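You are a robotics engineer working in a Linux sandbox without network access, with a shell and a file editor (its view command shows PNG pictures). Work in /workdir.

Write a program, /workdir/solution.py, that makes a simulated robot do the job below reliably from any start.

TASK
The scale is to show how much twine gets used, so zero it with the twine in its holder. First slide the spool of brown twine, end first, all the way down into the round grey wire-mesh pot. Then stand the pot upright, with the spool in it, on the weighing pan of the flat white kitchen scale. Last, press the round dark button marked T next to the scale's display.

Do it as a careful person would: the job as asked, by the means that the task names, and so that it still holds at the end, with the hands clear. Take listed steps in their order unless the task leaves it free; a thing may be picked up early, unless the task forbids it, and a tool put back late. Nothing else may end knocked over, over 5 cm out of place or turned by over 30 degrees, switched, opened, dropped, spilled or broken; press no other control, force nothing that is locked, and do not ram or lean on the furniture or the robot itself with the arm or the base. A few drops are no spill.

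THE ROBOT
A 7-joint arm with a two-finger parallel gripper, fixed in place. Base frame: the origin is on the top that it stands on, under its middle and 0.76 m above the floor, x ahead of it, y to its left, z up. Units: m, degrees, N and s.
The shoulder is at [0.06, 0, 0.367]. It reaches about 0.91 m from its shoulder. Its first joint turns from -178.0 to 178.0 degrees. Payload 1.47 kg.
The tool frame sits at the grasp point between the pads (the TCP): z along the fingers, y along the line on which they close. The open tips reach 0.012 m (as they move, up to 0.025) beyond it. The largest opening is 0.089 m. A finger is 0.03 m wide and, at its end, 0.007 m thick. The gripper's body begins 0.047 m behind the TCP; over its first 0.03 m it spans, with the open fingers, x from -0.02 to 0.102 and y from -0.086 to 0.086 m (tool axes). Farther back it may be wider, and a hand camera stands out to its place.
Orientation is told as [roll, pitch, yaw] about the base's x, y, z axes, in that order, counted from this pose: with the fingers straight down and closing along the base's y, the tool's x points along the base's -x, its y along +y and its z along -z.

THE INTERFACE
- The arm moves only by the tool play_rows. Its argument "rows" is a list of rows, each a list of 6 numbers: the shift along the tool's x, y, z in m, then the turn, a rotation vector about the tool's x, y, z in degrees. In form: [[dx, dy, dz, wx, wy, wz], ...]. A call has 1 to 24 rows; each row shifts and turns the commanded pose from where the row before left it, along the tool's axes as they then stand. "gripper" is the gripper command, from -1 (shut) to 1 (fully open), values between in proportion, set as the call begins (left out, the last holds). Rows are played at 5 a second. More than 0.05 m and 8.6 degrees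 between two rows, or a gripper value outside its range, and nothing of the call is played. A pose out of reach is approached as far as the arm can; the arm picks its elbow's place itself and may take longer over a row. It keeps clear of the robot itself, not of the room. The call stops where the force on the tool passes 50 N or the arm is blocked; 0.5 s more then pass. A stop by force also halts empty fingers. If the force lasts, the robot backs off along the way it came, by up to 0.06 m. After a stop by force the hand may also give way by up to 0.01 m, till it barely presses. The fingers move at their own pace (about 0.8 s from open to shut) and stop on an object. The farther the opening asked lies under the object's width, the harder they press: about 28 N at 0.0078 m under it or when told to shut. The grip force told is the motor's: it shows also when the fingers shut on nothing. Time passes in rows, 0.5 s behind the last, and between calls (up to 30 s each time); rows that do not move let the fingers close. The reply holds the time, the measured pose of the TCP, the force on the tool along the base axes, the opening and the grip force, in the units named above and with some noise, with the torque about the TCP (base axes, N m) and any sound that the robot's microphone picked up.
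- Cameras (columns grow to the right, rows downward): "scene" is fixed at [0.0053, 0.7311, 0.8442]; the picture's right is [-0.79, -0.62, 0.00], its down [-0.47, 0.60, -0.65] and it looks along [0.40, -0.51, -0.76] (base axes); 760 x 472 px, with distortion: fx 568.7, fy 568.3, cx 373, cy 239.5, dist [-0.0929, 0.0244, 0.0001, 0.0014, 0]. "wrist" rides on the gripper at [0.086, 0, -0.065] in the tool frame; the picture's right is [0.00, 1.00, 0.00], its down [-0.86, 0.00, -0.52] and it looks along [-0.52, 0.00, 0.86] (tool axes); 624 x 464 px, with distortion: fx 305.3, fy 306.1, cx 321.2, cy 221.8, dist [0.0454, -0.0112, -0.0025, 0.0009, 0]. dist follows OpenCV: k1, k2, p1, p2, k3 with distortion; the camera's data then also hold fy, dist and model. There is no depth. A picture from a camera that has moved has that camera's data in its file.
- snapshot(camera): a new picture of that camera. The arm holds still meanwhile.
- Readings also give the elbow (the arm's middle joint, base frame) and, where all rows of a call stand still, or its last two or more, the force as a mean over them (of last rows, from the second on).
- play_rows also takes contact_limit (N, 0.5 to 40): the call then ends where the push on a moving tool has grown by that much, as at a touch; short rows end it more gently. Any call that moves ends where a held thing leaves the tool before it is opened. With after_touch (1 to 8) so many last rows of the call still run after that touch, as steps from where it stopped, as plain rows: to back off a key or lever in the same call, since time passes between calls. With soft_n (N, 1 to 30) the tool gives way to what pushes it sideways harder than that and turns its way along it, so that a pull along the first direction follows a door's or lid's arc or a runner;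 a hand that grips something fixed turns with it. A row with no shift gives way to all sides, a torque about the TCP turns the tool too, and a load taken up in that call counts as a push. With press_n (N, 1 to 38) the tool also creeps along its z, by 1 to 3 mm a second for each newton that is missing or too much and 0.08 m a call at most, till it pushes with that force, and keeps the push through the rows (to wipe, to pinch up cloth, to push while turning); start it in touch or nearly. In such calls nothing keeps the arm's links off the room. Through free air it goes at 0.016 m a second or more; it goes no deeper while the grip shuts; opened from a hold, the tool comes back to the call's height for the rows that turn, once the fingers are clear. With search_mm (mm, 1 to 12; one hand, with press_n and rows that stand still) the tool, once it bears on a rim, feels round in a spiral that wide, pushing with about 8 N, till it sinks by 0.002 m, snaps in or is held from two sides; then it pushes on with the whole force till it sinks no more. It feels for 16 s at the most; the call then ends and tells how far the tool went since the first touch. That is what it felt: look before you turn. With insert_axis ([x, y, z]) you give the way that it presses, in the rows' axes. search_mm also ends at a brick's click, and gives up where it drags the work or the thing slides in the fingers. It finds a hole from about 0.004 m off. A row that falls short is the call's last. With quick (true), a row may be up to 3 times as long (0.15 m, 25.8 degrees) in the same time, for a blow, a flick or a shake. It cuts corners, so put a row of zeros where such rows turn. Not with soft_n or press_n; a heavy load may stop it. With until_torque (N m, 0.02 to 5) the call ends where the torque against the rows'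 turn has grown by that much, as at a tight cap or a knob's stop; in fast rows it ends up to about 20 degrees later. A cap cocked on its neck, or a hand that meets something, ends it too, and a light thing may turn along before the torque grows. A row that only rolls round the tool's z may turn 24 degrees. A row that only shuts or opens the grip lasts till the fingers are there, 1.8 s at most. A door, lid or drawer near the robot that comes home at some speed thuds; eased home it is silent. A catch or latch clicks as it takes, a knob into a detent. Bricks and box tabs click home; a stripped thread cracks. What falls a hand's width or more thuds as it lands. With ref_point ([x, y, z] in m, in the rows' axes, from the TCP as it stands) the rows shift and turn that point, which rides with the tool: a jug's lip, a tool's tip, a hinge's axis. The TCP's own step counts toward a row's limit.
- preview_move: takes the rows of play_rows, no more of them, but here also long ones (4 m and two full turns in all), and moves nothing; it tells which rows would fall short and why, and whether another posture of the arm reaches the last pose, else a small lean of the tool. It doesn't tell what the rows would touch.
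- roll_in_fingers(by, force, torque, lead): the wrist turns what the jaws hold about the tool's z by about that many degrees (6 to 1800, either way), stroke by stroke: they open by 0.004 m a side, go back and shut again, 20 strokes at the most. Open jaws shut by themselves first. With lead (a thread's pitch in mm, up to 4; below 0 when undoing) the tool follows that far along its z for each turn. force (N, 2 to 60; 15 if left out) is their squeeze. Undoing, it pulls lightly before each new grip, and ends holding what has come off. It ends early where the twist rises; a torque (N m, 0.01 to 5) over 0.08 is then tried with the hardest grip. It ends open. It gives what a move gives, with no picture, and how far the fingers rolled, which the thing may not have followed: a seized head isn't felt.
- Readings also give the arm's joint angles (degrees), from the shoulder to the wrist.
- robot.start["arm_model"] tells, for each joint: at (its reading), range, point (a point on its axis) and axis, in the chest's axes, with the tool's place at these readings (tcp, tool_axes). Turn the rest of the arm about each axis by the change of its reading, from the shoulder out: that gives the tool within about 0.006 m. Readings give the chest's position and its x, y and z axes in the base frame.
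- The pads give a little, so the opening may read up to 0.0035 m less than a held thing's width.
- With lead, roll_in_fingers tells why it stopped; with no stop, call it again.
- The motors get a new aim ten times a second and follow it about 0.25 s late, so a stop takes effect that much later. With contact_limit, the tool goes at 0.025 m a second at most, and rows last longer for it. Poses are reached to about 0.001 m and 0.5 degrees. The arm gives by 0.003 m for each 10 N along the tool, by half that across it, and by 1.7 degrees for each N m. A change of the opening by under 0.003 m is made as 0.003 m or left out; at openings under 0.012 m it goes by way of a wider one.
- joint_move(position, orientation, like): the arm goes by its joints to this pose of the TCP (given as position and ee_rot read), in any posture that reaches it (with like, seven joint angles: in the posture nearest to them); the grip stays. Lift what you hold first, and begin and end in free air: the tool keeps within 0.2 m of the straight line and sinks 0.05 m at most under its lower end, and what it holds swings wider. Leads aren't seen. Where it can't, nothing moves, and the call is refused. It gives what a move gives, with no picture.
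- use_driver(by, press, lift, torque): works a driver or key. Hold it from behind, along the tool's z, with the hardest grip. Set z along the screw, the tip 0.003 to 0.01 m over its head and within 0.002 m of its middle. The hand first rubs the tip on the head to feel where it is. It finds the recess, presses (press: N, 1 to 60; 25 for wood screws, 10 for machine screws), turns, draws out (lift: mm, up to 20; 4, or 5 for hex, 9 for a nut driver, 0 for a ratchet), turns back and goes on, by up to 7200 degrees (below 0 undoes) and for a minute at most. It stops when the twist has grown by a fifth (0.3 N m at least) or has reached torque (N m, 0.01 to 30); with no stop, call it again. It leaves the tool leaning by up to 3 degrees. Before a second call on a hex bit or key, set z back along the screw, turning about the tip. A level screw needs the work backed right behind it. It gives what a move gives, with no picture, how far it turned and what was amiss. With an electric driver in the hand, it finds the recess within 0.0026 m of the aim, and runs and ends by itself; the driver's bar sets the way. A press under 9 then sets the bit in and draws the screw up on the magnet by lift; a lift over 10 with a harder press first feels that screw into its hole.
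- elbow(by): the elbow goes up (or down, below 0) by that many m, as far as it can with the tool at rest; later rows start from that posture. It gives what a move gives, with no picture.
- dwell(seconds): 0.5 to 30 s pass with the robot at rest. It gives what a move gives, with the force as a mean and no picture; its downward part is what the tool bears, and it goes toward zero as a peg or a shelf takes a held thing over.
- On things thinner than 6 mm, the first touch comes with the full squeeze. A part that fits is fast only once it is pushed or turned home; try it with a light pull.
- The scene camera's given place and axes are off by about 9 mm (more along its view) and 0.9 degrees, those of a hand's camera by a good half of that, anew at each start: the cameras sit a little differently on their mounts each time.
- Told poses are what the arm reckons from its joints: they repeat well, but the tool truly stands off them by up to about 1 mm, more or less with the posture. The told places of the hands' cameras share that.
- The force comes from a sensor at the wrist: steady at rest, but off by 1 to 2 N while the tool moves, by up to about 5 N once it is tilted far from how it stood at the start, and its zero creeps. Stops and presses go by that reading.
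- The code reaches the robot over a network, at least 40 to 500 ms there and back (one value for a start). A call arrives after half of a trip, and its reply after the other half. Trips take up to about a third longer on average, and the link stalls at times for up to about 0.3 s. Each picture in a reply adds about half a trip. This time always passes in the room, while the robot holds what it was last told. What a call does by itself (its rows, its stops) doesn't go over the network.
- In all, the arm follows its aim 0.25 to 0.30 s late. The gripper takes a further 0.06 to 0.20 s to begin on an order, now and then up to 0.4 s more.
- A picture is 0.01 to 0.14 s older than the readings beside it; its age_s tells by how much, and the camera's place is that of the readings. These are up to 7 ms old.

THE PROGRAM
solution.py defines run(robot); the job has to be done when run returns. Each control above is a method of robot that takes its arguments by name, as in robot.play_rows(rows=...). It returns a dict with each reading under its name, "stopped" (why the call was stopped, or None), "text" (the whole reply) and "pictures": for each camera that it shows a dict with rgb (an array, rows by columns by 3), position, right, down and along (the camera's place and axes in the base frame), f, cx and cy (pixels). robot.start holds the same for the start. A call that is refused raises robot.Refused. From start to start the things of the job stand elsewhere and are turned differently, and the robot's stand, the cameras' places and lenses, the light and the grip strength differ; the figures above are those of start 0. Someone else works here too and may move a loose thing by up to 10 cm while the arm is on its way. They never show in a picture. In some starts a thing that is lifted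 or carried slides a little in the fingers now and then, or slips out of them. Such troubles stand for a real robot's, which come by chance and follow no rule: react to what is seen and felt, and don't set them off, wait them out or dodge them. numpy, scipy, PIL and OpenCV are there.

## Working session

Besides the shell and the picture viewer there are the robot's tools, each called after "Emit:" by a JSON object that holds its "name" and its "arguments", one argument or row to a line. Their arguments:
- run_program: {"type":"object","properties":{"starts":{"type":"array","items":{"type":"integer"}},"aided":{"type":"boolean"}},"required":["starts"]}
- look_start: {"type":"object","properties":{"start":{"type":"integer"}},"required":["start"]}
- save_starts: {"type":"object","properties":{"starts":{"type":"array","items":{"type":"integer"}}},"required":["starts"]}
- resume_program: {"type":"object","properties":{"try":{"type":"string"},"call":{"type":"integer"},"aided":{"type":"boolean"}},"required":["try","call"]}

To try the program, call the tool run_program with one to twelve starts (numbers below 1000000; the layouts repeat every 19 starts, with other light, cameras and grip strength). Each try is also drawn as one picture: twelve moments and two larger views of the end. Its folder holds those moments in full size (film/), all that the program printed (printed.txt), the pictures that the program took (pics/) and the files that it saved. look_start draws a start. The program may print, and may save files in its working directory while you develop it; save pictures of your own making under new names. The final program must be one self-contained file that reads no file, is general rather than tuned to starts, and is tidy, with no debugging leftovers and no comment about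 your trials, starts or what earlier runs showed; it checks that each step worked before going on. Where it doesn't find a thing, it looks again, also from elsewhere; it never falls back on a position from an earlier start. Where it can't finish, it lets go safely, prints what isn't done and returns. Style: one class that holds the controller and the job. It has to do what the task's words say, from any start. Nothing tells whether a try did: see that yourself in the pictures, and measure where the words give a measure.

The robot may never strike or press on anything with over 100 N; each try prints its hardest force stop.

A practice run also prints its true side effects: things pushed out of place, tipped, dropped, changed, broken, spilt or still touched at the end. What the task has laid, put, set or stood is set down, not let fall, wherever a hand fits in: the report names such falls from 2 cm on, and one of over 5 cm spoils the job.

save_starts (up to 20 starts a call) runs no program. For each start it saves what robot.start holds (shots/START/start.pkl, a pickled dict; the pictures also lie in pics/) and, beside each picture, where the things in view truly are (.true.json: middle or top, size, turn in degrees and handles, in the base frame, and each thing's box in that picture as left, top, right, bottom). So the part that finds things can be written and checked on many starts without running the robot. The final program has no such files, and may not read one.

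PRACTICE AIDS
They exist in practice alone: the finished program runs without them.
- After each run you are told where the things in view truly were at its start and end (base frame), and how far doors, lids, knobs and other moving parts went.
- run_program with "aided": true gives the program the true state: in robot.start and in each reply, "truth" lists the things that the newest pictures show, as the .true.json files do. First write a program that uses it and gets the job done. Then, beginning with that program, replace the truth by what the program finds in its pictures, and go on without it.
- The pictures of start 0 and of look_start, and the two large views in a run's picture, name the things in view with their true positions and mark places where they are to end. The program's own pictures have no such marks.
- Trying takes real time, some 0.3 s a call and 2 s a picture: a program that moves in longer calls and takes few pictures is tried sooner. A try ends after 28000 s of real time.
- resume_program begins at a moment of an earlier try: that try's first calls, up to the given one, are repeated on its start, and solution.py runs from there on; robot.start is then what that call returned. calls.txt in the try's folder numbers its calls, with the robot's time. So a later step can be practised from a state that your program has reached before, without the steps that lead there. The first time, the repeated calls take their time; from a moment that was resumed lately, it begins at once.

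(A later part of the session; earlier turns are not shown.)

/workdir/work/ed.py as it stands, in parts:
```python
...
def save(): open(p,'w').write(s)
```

```bash
cd /workdir; sed -n 820,1212p solution.py
```

```text
        """Fits the rings roughly in any pose, then finely, and rests the pot on what is under it."""
        frame = self.frame(axis)
        shifts = np.c_[np.eye(3)[:, :2], self.unit(centre - view.origin)]

        def placed(x):
            return centre + shifts @ x[:3], self.unit(frame @ [x[3], x[4], 1])

        def score(x):
            return self.pot_match(view, *placed(x)) - (x[2] / 0.12) ** 2 - (x[3] ** 2 + x[4] ** 2)

        x, match = self.climb(score, [0.002, 0.002, 0.005, 0.03, 0.03])
        if axis[2] == 1:
            upright, upright_match = self.climb(lambda x: score(np.r_[x, 0, 0]), [0.002, 0.002, 0.005])
            hemmed = self.gaps(self.at(placed(x)[0], 0.01)[None], ['pot', 'spool'])[0] < RADIUS['pot'] + 0.01
            if upright_match > match - (0.1 if hemmed else 0.25):
                x, match = np.r_[upright, 0, 0], upright_match
        centre, axis = placed(x)
        if abs(axis[2]) < 0.2:
            axis = self.unit(axis * [1, 1, 0])
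        ranged = self.fit_ring_edges(view, centre, axis) if match > 0.4 else centre
        height = HALF_HEIGHT['pot'] * abs(axis[2]) + RADIUS['pot'] * np.hypot(*axis[:2])
        if 'scale' in self.known and np.all(np.abs(self.from_scale(ranged)[:2]) < SCALE_HALF):
            height += SCALE_TOP
        ray = ranged + POT_RING_HEIGHTS[0] * axis[2] * axis - view.origin
        off_level = (height - ranged[2]) / ray[2]
        pot = self.thing(ranged + off_level * ray, axis, match)
        pot.ranged = ranged
        pot.match -= 1.6 * max(abs(off_level) - 0.07, 0) + 2 * max(0.5 - self.darkness(view, pot), 0) ** 2
        return pot

    def darkness(self, view, pot):
        """How much darker than its surroundings a pot is, which tells it from other round things."""
        mask, part = self.silhouette(view, self.outline(view, 'pot', pot.centre, pot.axis), 12)
        inside, around = view.shade[part][mask > 0], view.shade[part][mask == 0]
        return np.percentile(around, 75) - np.median(inside) if inside.size and around.size else 0.0

    def fit_ring_edges(self, view, centre, axis):
        """The centre at which both edges of each ring show best."""
        count = 60
        points, tangents, outward = self.pot_rings(axis, count)
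        ray = centre + POT_RING_HEIGHTS[0] * axis[2] * axis - view.origin
        across = self.unit(np.cross(tangents, centre + points - view.origin))
        half = (POT_RING_HALF_WIDTH * np.abs((across * outward).sum(axis=1))
                + np.repeat(POT_RING_HALF_HEIGHTS, count) * np.abs(across @ axis))
        edges = np.float32([points + side * half[:, None] * across for side in (1, -1)])
        weights = np.repeat([1.0, 0.5 if axis[2] > 0.7 else 1.0], count)
        for step, reach in ((0.0007, 5), (0.0002, 4)):
            lattice = np.mgrid[(slice(-reach, reach + 1),) * 3].reshape(3, -1).T * step
            centres = centre + lattice @ [[1, 0, 0], [0, 1, 0], ray / 0.06]
            support, _ = self.edge_support(view, view.fine_edges, np.float32(centres)[:, None, None] + edges, tangents)
            centre = centres[np.argmax(np.sqrt(np.maximum(support, 0).prod(axis=1)) @ weights)]
        return centre

    def find_pot_past_spool(self, view):
        """The pot as seen past the held spool, or None."""
        position, axes = self.pose()
        outline = self.outline(view, 'spool', position + axes @ self.held.centre, axes @ self.held.axis)
        hidden = cv2.fillConvexPoly(np.zeros(view.shade.shape, np.uint8), np.int32(outline), 1)
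        hidden = cv2.dilate(hidden, np.ones((7, 7), np.uint8)) > 0
        view.wide_edges[hidden] = view.fine_edges[hidden] = 0
        pot = self.fit_pot(view, self.known['pot'].centre, UP)
        if pot.match > GOOD_MATCH['pot'] - 0.12:
            return pot
        if self.still_there('pot', view):
            return self.known['pot']
        found = self.sightings('pot', view, GOOD_MATCH['pot'] - 0.05)
        return next((pot for pot in found if self.apart(pot, self.known['pot']) < 0.13), None)

    def mouth_is_ahead(self, pot):
        """Whether a lying pot's axis points to its mouth: the floor looks plain, the mouth shows mesh or twine."""
        lattice = np.mgrid[-1:1:30j, -1:1:30j].reshape(2, -1).T
        disc = 0.028 * lattice[np.hypot(*lattice.T) < 1] @ self.frame(pot.axis)[:, :2].T
        evidence = 0.0
        for end in (1, -1):
            middle = pot.centre + end * HALF_HEIGHT['pot'] * pot.axis
            options = []
            for lean, spin in product(range(-15, 61, 15), range(-90, 91, 30)):
                axes = self.attitude(middle, lean, spin)
                sight, camera = axes @ CAMERA_ALONG, axes @ CAMERA_AT
                pose = middle - camera + sight * (TRAVEL_HEIGHT + camera[2] - middle[2]) / sight[2], axes
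                facing = -end * pot.axis @ sight
                if facing > 0.3:
                    options.append((self.strain(pose, FULL_OPENING) - 10 * facing, [pose], facing))
            way, facing = self.first_in_reach(options)
            if way and self.travel(way[0]):
                view = self.look()
                pattern = self.sample(view.like['pot'], self.project(view, middle + disc)).mean()
                evidence += end * facing * (pattern - 0.25)
        return evidence > 0

    # ------------------------------------------------------------------ seeing the spool

    def find_spools(self, view):
        grid, patches = self.patches(view, view.like['spool'] * view.lit, 0.045)
        level = [self.turn('z', yaw)[:, 0] for yaw in range(0, 180, 30)]
        found = []
        for i in self.peaks(patches - 0.08, 4, 11):
            centre = grid[i].astype(float)
            lying = max(level, key=lambda axis: self.cover(view, 'spool', self.resting(centre, axis), axis))
            fits = [self.fit_spool(view, centre, axis) for axis in (UP, lying)]
            covers = [self.cover(view, 'spool', fit.centre, fit.axis) * (1 + 0.03 * fit.axis[2]) for fit in fits]
            found.append(fits[np.argmax(covers)])
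        return found

    def fit_spool(self, view, centre, axis):
        """Fits the spool at rest: on its end, tipped onto its shoulder, or on its side."""
        frame = self.frame(axis)

        def placed(x):
            tipped = self.unit(frame @ [x[2], x[3], 1])
            return self.resting(centre + [x[0], x[1], 0], tipped), tipped

        x, _ = self.climb(lambda x: self.cover(view, 'spool', *placed(x)), [0.005, 0.005, 0.12, 0.12])
        centre, axis = placed(x)
        axis = axis * np.copysign(1, axis[2])
        if axis[2] > np.cos(np.radians(9)):
            axis = UP
        elif axis[2] < 0.35:
            axis = self.unit(axis * [1, 1, 0])
        x, _ = self.climb(lambda x: self.cover(view, 'spool', self.resting(centre + [*x, 0], axis), axis), [0.002] * 2)
        centre = self.resting(centre + [*x, 0], axis)
        return self.thing(centre, axis, self.fill(view, 'spool', centre, axis))

    def resting(self, point, axis):
        """The centre of the spool resting over a point with this axis."""
        side, up = np.hypot(*axis[:2]), abs(axis[2])
        height = max(SPOOL_CORE_RADIUS * side + HALF_HEIGHT['spool'] * up, RADIUS['spool'] * side + SPOOL_SHOULDER * up)
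        if 'scale' in self.known and np.all(np.abs(self.from_scale(point)[:2]) < SCALE_HALF):
            height += SCALE_TOP
        return self.at(point, height)

    def fit_spool_in_pot(self, view):
        """Fits the spool seated in the pot or stuck higher up; the higher, the more it may stray and tip."""
        seat, axis = self.seat(), self.known['pot'].axis

        def placed(x):
            rise = np.clip(x[2], 0, 0.09)
            play = self.ramp(rise, 0.03, 0.06)
            stray = np.clip(x[:2], -0.006 - 0.025 * play, 0.006 + 0.025 * play)
            return seat + [*stray, rise], Rotation.from_rotvec([*(play * x[3:]), 0]).apply(axis)

        def score(x):
            return self.cover(view, 'spool', *placed(x))

        fits = [self.climb(score, [0.002, 0.002, 0.006, 0.2, 0.2], [0, 0, rise, 0, 0]) for rise in (0, 0.075)]
        spools = [self.thing(*placed(x), in_pot=True) for x, _ in fits]
        for spool in spools:
            spool.match = self.fill(view, 'spool', spool.centre, spool.axis) - 1.5 * (spool.centre[2] - seat[2])
        return max(spools, key=lambda spool: spool.match)

    def spool_is_seated(self, view):
        spool = self.fit_spool_in_pot(view)
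        if spool.match > GOOD_MATCH['spool'] - 0.1:
            self.known['spool'] = spool
            return spool.centre[2] < self.seat()[2] + 0.012
        if 'spool' in self.known:
            self.known['spool'].in_pot = False
        return False

    def measure_held_spool(self, view):
        """Takes in how far the spool has slid and swung between the pads."""
        position, axes = self.pose()
        held = self.held

        def placed(x):
            swing = self.turn('y', x[2])
            return PAD_POINT + swing @ (held.centre - PAD_POINT) + [x[0], 0, x[1]], swing @ held.axis

        def score(x):
            centre, axis = placed(x)
            return self.cover(view, 'spool', position + axes @ centre, axes @ axis)

        held.centre, held.axis = placed(self.climb(score, [0.002, 0.003, 3])[0])

    # ------------------------------------------------------------------ seeing the scale

    def on_scale(self, place, xy, height=SCALE_TOP):
        xy = np.asarray(xy) - BUTTON_AT
        points = np.concatenate([xy, np.full(xy.shape[:-1] + (1,), height)], axis=-1)
        return points @ self.turn('z', place[2]).T + [place[0], place[1], 0]

    def from_scale(self, points):
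        place = self.known['scale'].place
        return (points - [place[0], place[1], 0]) @ self.turn('z', place[2]) + [*BUTTON_AT, 0]

    @staticmethod
    def box_edges(middle, half, corner, count):
        sides = (([1, 0], [0, 1]), ([1, 0], [0, -1]), ([0, 1], [1, 0]), ([0, 1], [-1, 0]))
        along = np.linspace(-1, 1, count)[:, None]
        points = [middle + half * side + along * (half - corner) * run for run, side in sides]
        return np.concatenate(points), np.repeat([run for run, _ in sides], count, axis=0)

    def find_scales(self, view):
        """Turns the scale's outline about dark spots that may be its button; also tries its last place."""
        step = 0.002
        grid, shown = self.table_grid(view, BUTTON_TOP, step)
        shade = self.sample(view.shade, self.project(view, grid))
        radius = step * np.hypot(*np.mgrid[-10:11, -10:11])
        disc, band = np.float32(radius < BUTTON_RADIUS), np.float32(np.abs(radius - 0.015) < 0.003)
        inner, outer, square = (cv2.filter2D(image, -1, kernel / kernel.sum())
                                for image, kernel in ((shade, disc), (shade, band), (shade ** 2, band)))
        spots = (outer - inner - 2 * np.sqrt(np.abs(square - outer ** 2))) * shown

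        angles = np.arange(32) * np.pi / 16
        ring = np.c_[np.cos(angles), np.sin(angles)]
        plain = self.box_edges(0, SCALE_HALF - 0.008, SCALE_CORNER - 0.008, 24)
        parts = [self.box_edges(0, SCALE_HALF, SCALE_CORNER, 24), self.box_edges(DISPLAY_AT, DISPLAY_HALF, 0.003, 8),
                 (BUTTON_AT + BUTTON_RADIUS * ring, ring[:, ::-1] * [-1, 1]), plain]
        points, tangents = (np.concatenate(part) for part in zip(*parts))
        counts = np.array([len(part[0]) for part in parts])
        weights = np.repeat([0.6, 0.15, 0.25, -0.2] / counts, counts)

        def match(place):
            support, _ = self.edge_support(view, view.faint_edges, self.on_scale(place, points),
                                           tangents @ self.turn('z', place[2])[:, :2].T)
            return support @ weights

        starts = [max(([*grid[i][:2], yaw] for yaw in range(0, 360, 3)), key=match) for i in self.peaks(spots, 24, 9)]
        if 'scale' in self.known:
            starts.append(self.known['scale'].place)
        fits = [self.climb(match, [0.001, 0.001, 1], start) for start in sorted(starts, key=match)[-4:]]
        return [self.rate_scale(view, place, score, plain[0]) for place, score in fits]

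    def rate_scale(self, view, place, score, spots):
        """A fit counts for less if these spots on its top are dim, and for more if they were seen there before."""
        scale = self.thing(self.on_scale(place, [0.02, -0.03]), UP, score)
        scale.place = place
        points = self.on_scale(place, spots)
        dimness = np.percentile(view.shade, 90) - np.median(self.sample(view.shade, self.project(view, points)))
        scale.match -= 0.5 * max(dimness - 0.2, 0)
        if 'scale' in self.known and np.abs(self.from_scale(points)[:, :2] - spots).max() < 0.025:
            scale.match += 0.1
        return scale

    def display_shows_zero(self):
        """Whether the display's centred text is as short as '0 g'; None if it glares from all sides."""
        place = self.known['scale'].place
        x, y = np.meshgrid(np.arange(-0.029, 0.0291, 0.0005), np.arange(-0.009, 0.0091, 0.0005))
        points = self.on_scale(place, DISPLAY_AT + np.dstack([x, y]))
        for aside in SIDE_STEPS:
            self.hover(self.on_scale(place, DISPLAY_AT), aside=aside)
            view = self.look()
            pixels = self.project(view, points)
            shade = self.sample(view.shade, pixels)
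            ink = cv2.morphologyEx(shade, cv2.MORPH_BLACKHAT, np.ones((11, 11), np.uint8)).mean(axis=0)
            middle, ends = ink[np.abs(x[0]) < 0.016].mean(), ink[np.abs(x[0]) > 0.020].mean()
            if middle > 0.04 and self.in_frame(view, pixels).all():
                return bool(ends < 0.35 * middle)
        return None

    # ------------------------------------------------------------------ pictures

    def digest(self, shot, mount=np.zeros(6), blur=1.0):
        """A picture's camera, corrected by mount, with maps of its edges, grain and twine colour."""
        axes = Rotation.from_matrix(np.array([shot[name] for name in ('right', 'down', 'along')]).T).as_matrix()
        rgb = shot['rgb'].astype(np.float32)
        smooth = cv2.GaussianBlur(rgb, (0, 0), 0.9)
        grey = smooth.mean(axis=2)
        chroma = -np.diff(np.log(smooth + 4), axis=2)
        chroma -= np.median(chroma[grey >= np.percentile(grey, 60)], axis=0)
        warmth, off_hue = chroma @ np.float32([0.47, 0.88]), np.abs(chroma @ np.float32([0.88, -0.47]))
        brown = self.ramp(warmth, 0.18, 0.40) * self.ramp(off_hue, 0.22, 0.12)

        shade = cv2.GaussianBlur(np.log(rgb.mean(axis=2) + 15), (0, 0), 0.7)
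        dx, dy = (cv2.Scharr(shade, -1, *order, scale=1 / 32) for order in ((1, 0), (0, 1)))
        fine = np.dstack([dx * dx - dy * dy, 2 * dx * dy, dx * dx + dy * dy])
        wide = cv2.GaussianBlur(fine, (0, 0), blur)
        rough = np.sqrt(np.maximum(wide[..., 2] - np.hypot(wide[..., 0], wide[..., 1]), 0))
        grain = self.ramp(rough / np.percentile(rough, 30), 2.5, 5) * self.ramp(grey, 15, 35)
        return Record(
            origin=np.array(shot['position']) + axes @ mount[:3],
            axes=axes @ Rotation.from_rotvec(mount[3:]).as_matrix(),
            lens=[float(value) for value in (shot['f'], shot.get('fy', shot['f']), shot['cx'], shot['cy'])],
            dist=[float(value) for value in shot.get('dist', [0] * 5)],
            wide_edges=np.dstack([wide[..., :2] / (wide[..., 2:] + 0.012 ** 2), 1 - brown]),
            faint_edges=np.dstack([wide[..., :2] / (wide[..., 2:] + 0.002 ** 2), 1 - brown]),
            fine_edges=np.dstack([fine[..., :2] / (fine[..., 2:] + 0.02 ** 2) ** 0.75, 1 - brown]),
            shade=shade, like={'pot': np.maximum(np.float32(grain), brown), 'spool': brown}, lit=self.ramp(grey, 8, 28))

    @staticmethod
    def project(view, points):
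        local = (np.float32(points) - np.float32(view.origin)) @ np.float32(view.axes)
        depth = np.maximum(local[..., 2], 0.01)
        x, y = np.clip(local[..., 0] / depth, -1.5, 1.5), np.clip(local[..., 1] / depth, -1.5, 1.5)
        (k1, k2, p1, p2, k3), (fx, fy, cx, cy) = view.dist, view.lens
        r2 = x * x + y * y
        gain = 1 + r2 * (k1 + r2 * (k2 + r2 * k3)) + 2 * (p1 * y + p2 * x)
        return np.stack([(x * gain + p2 * r2) * fx + cx, (y * gain + p1 * r2) * fy + cy], axis=-1)

    @staticmethod
    def in_frame(view, pixels):
        return np.all((pixels > 0) & (pixels < view.shade.shape[::-1]), axis=-1)

    @staticmethod
    def sample(image, pixels):
        values = cv2.remap(image, pixels.reshape(-1, pixels.shape[-2], 2), None, cv2.INTER_LINEAR)
        return values.reshape(pixels.shape[:-1] + image.shape[2:])

    def edge_support(self, view, edges, points, tangents):
        """How well the picture's edges run along the tangents, and how free of twine it is there."""
        pixels = self.project(view, points)
        dx, dy = np.moveaxis(self.project(view, points + 0.001 * tangents) - pixels, -1, 0)
        cosine, sine, free = np.moveaxis(self.sample(edges, pixels), -1, 0)
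        return (cosine * (dy * dy - dx * dx) - 2 * sine * dx * dy) / (dx * dx + dy * dy + 1e-9), free

    def table_grid(self, view, height, step):
        """A level grid of places about the robot, and which of them the picture shows."""
        def lay(low, high, spacing):
            x, y = np.meshgrid(np.arange(low[0], high[0], spacing), np.arange(low[1], high[1], spacing))
            grid = np.float32(np.dstack([x, y, np.full_like(x, height)]))
            pixels, rays = self.project(view, grid), self.unit(grid - view.origin)
            shown = self.in_frame(view, pixels) & (rays[..., 2] < -0.3) & (rays @ view.axes[:, 2] > 0.3)
            shown &= np.hypot(x - self.shoulder[0], y - self.shoulder[1]) < 0.95
            return grid, shown & np.any(np.abs(grid - PLATE_AT)[..., :2] > PLATE_HALF[:2] - 0.02, axis=2)

        grid, shown = lay(self.shoulder - 1, self.shoulder + 1, 0.02)
        if shown.any():
            return lay(grid[shown].min(axis=0) - 0.02, grid[shown].max(axis=0) + 0.02, step)
        return grid, shown

    def patches(self, view, image, height):
        """A level grid, and how much each place looks like the middle of a hand-sized patch of the image."""
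        grid, shown = self.table_grid(view, height, 0.004)
        flat = np.float32(self.sample(image, self.project(view, grid)) * shown)
        return grid, (cv2.GaussianBlur(flat, (0, 0), 5) - cv2.GaussianBlur(flat, (0, 0), 14)) * shown

    # ------------------------------------------------------------------ small helpers

    @staticmethod
    def peaks(score, count, spread):
        top = (score == maximum_filter(score, spread)) & (score > 0)
        return [tuple(i) for i in np.argwhere(top)[np.argsort(-score[top])[:count]]]

    @staticmethod
    def climb(score, steps, start=None):
        """The nearby maximum of a score, with its value; steps are the first strides."""
        steps = np.array(steps, float)
        best = np.zeros(len(steps)) if start is None else np.array(start) / steps
        for size in (1.0, -0.5):
            simplex = best + np.vstack([np.zeros(len(steps)), size * np.eye(len(steps))])
            found = minimize(lambda x: -score(x * steps), best, method='Nelder-Mead',
                             options={'initial_simplex': simplex, 'xatol': 0.03, 'fatol': np.inf})
            best = found.x
        return best * steps, -found.fun

    @staticmethod
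    def thing(centre, axis, match=0.0, in_pot=False):
        return Record(centre=centre, axis=axis, match=match, in_pot=in_pot)

    @staticmethod
    def lies(thing):
        return abs(thing.axis[2]) < 0.7

    @staticmethod
    def apart(one, other):
        """How far two poses of a thing differ, at its worse end."""
        return max(np.linalg.norm(one.centre - other.centre + end * (one.axis - other.axis)) for end in (-0.04, 0.04))

    @staticmethod
    def outside(excess):
        return np.linalg.norm(np.maximum(excess, 0), axis=1)

    @staticmethod
    def tip(opening):
        return np.interp(opening, *TIP_BY_OPENING)

    @staticmethod
    def at(point, height):
        return np.array([point[0], point[1], height], float)

    @staticmethod
    def unit(vectors):
        return vectors / np.maximum(np.linalg.norm(vectors, axis=-1, keepdims=True), 1e-9)

    @staticmethod
    def ramp(values, low, high):
        return np.clip((values - low) / (high - low), 0, 1)

    @staticmethod
    def turn(axis, degrees):
        cosine, sine = np.cos(np.radians(degrees)), np.sin(np.radians(degrees))
        if axis == 'y':
            return np.array([[cosine, 0, sine], [0, 1, 0], [-sine, 0, cosine]])
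        return np.array([[cosine, -sine, 0], [sine, cosine, 0], [0, 0, 1]])

    def frame(self, axis):
        """Axes whose z is the given one and whose y is level."""
        return (self.turn('z', np.degrees(np.arctan2(axis[1], axis[0])))
                @ self.turn('y', np.degrees(np.arccos(np.clip(axis[2], -1, 1)))))


def run(robot):
    TwineJob(robot).run()
```

```bash
cd /workdir; ls runs/031_start3002 runs/031_start3002/pics | head -70; cut -c1-110 runs/031_start3002/calls.txt | sed -n 1,60p
```

```text
runs/031_start3002:
calls.txt
film
film.png
pics
printed.txt
solution.py

runs/031_start3002/pics:
000_scene.json
000_scene.png
000_wrist.json
000_wrist.png
005_wrist.json
005_wrist.png
008_wrist.json
008_wrist.png
012_wrist.json
012_wrist.png
015_wrist.json
015_wrist.png
017_wrist.json
017_wrist.png
020_wrist.json
020_wrist.png
025_wrist.json
025_wrist.png
029_wrist.json
029_wrist.png
031_wrist.json
031_wrist.png
034_wrist.json
034_wrist.png
042_wrist.json
042_wrist.png
047_wrist.json
047_wrist.png
063_wrist.json
063_wrist.png
065_wrist.json
065_wrist.png
073_wrist.json
073_wrist.png
077_wrist.json
077_wrist.png
084_wrist.json
084_wrist.png
092_wrist.json
092_wrist.png
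097_wrist.json
097_wrist.png
101_wrist.json
101_wrist.png
105_wrist.json
105_wrist.png
113_wrist.json
113_wrist.png
116_wrist.json
116_wrist.png
132_wrist.json
132_wrist.png
135_wrist.json
135_wrist.png
1 3.5 s play_rows
2 7.4 s joint_move
3 10.8 s play_rows
4 11.2 s snapshot
5 15.9 s play_rows
6 16.3 s snapshot
7 22.3 s play_rows
8 23.5 s play_rows
9 23.9 s snapshot
10 31.0 s play_rows
11 31.3 s snapshot
12 34.2 s play_rows
13 34.6 s snapshot
14 38.1 s play_rows
15 38.5 s snapshot
16 40.0 s preview_move
17 41.5 s play_rows
18 45.1 s play_rows
19 45.5 s snapshot
20 47.9 s play_rows
21 50.6 s play_rows
22 50.9 s snapshot
23 55.1 s play_rows
24 55.5 s snapshot
25 58.0 s play_rows
26 58.4 s snapshot
27 60.9 s preview_move
28 66.1 s play_rows
29 68.2 s play_rows
30 73.9 s play_rows
31 75.6 s play_rows
32 76.0 s snapshot
33 77.5 s play_rows
34 81.4 s play_rows
35 82.5 s play_rows
36 82.9 s snapshot
37 85.1 s play_rows
38 86.7 s play_rows
39 92.6 s play_rows
40 94.1 s play_rows
41 96.5 s play_rows
42 98.4 s play_rows
43 99.9 s play_rows
44 101.0 s play_rows
45 102.2 s play_rows
46 103.3 s play_rows
47 106.7 s play_rows
48 107.1 s snapshot
49 110.5 s play_rows
50 111.0 s snapshot
51 112.0 s preview_move
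52 113.5 s play_rows
53 118.3 s joint_move
54 120.1 s play_rows
55 123.6 s play_rows
56 124.0 s snapshot
57 125.5 s play_rows
58 129.3 s play_rows
59 129.7 s snapshot
60 132.1 s play_rows
```

```bash
cd /workdir; python3 - <<'E'
from PIL import Image, ImageDraw
import glob
rows=[]
for r in ('031_start3002','031_start3005'):
    fs=sorted(glob.glob(f'runs/{r}/pics/*_wrist.png'))
    rows.append(fs[1:17])
W,H=260,193
im=Image.new('RGB',(W*8,H*4))
for k,fs in enumerate(rows):
    for i,f in enumerate(fs):
        t=Image.open(f).convert('RGB').resize((W,H))
        ImageDraw.Draw(t).text((3,3),f.split('/')[1][-4:]+' '+f.split('/')[-1][:3],fill=(255,0,0))
        im.paste(t,((i%8)*W,(2*k+i//8)*H))
im.save('work/d.png')
E
```

```text
(no output)
```

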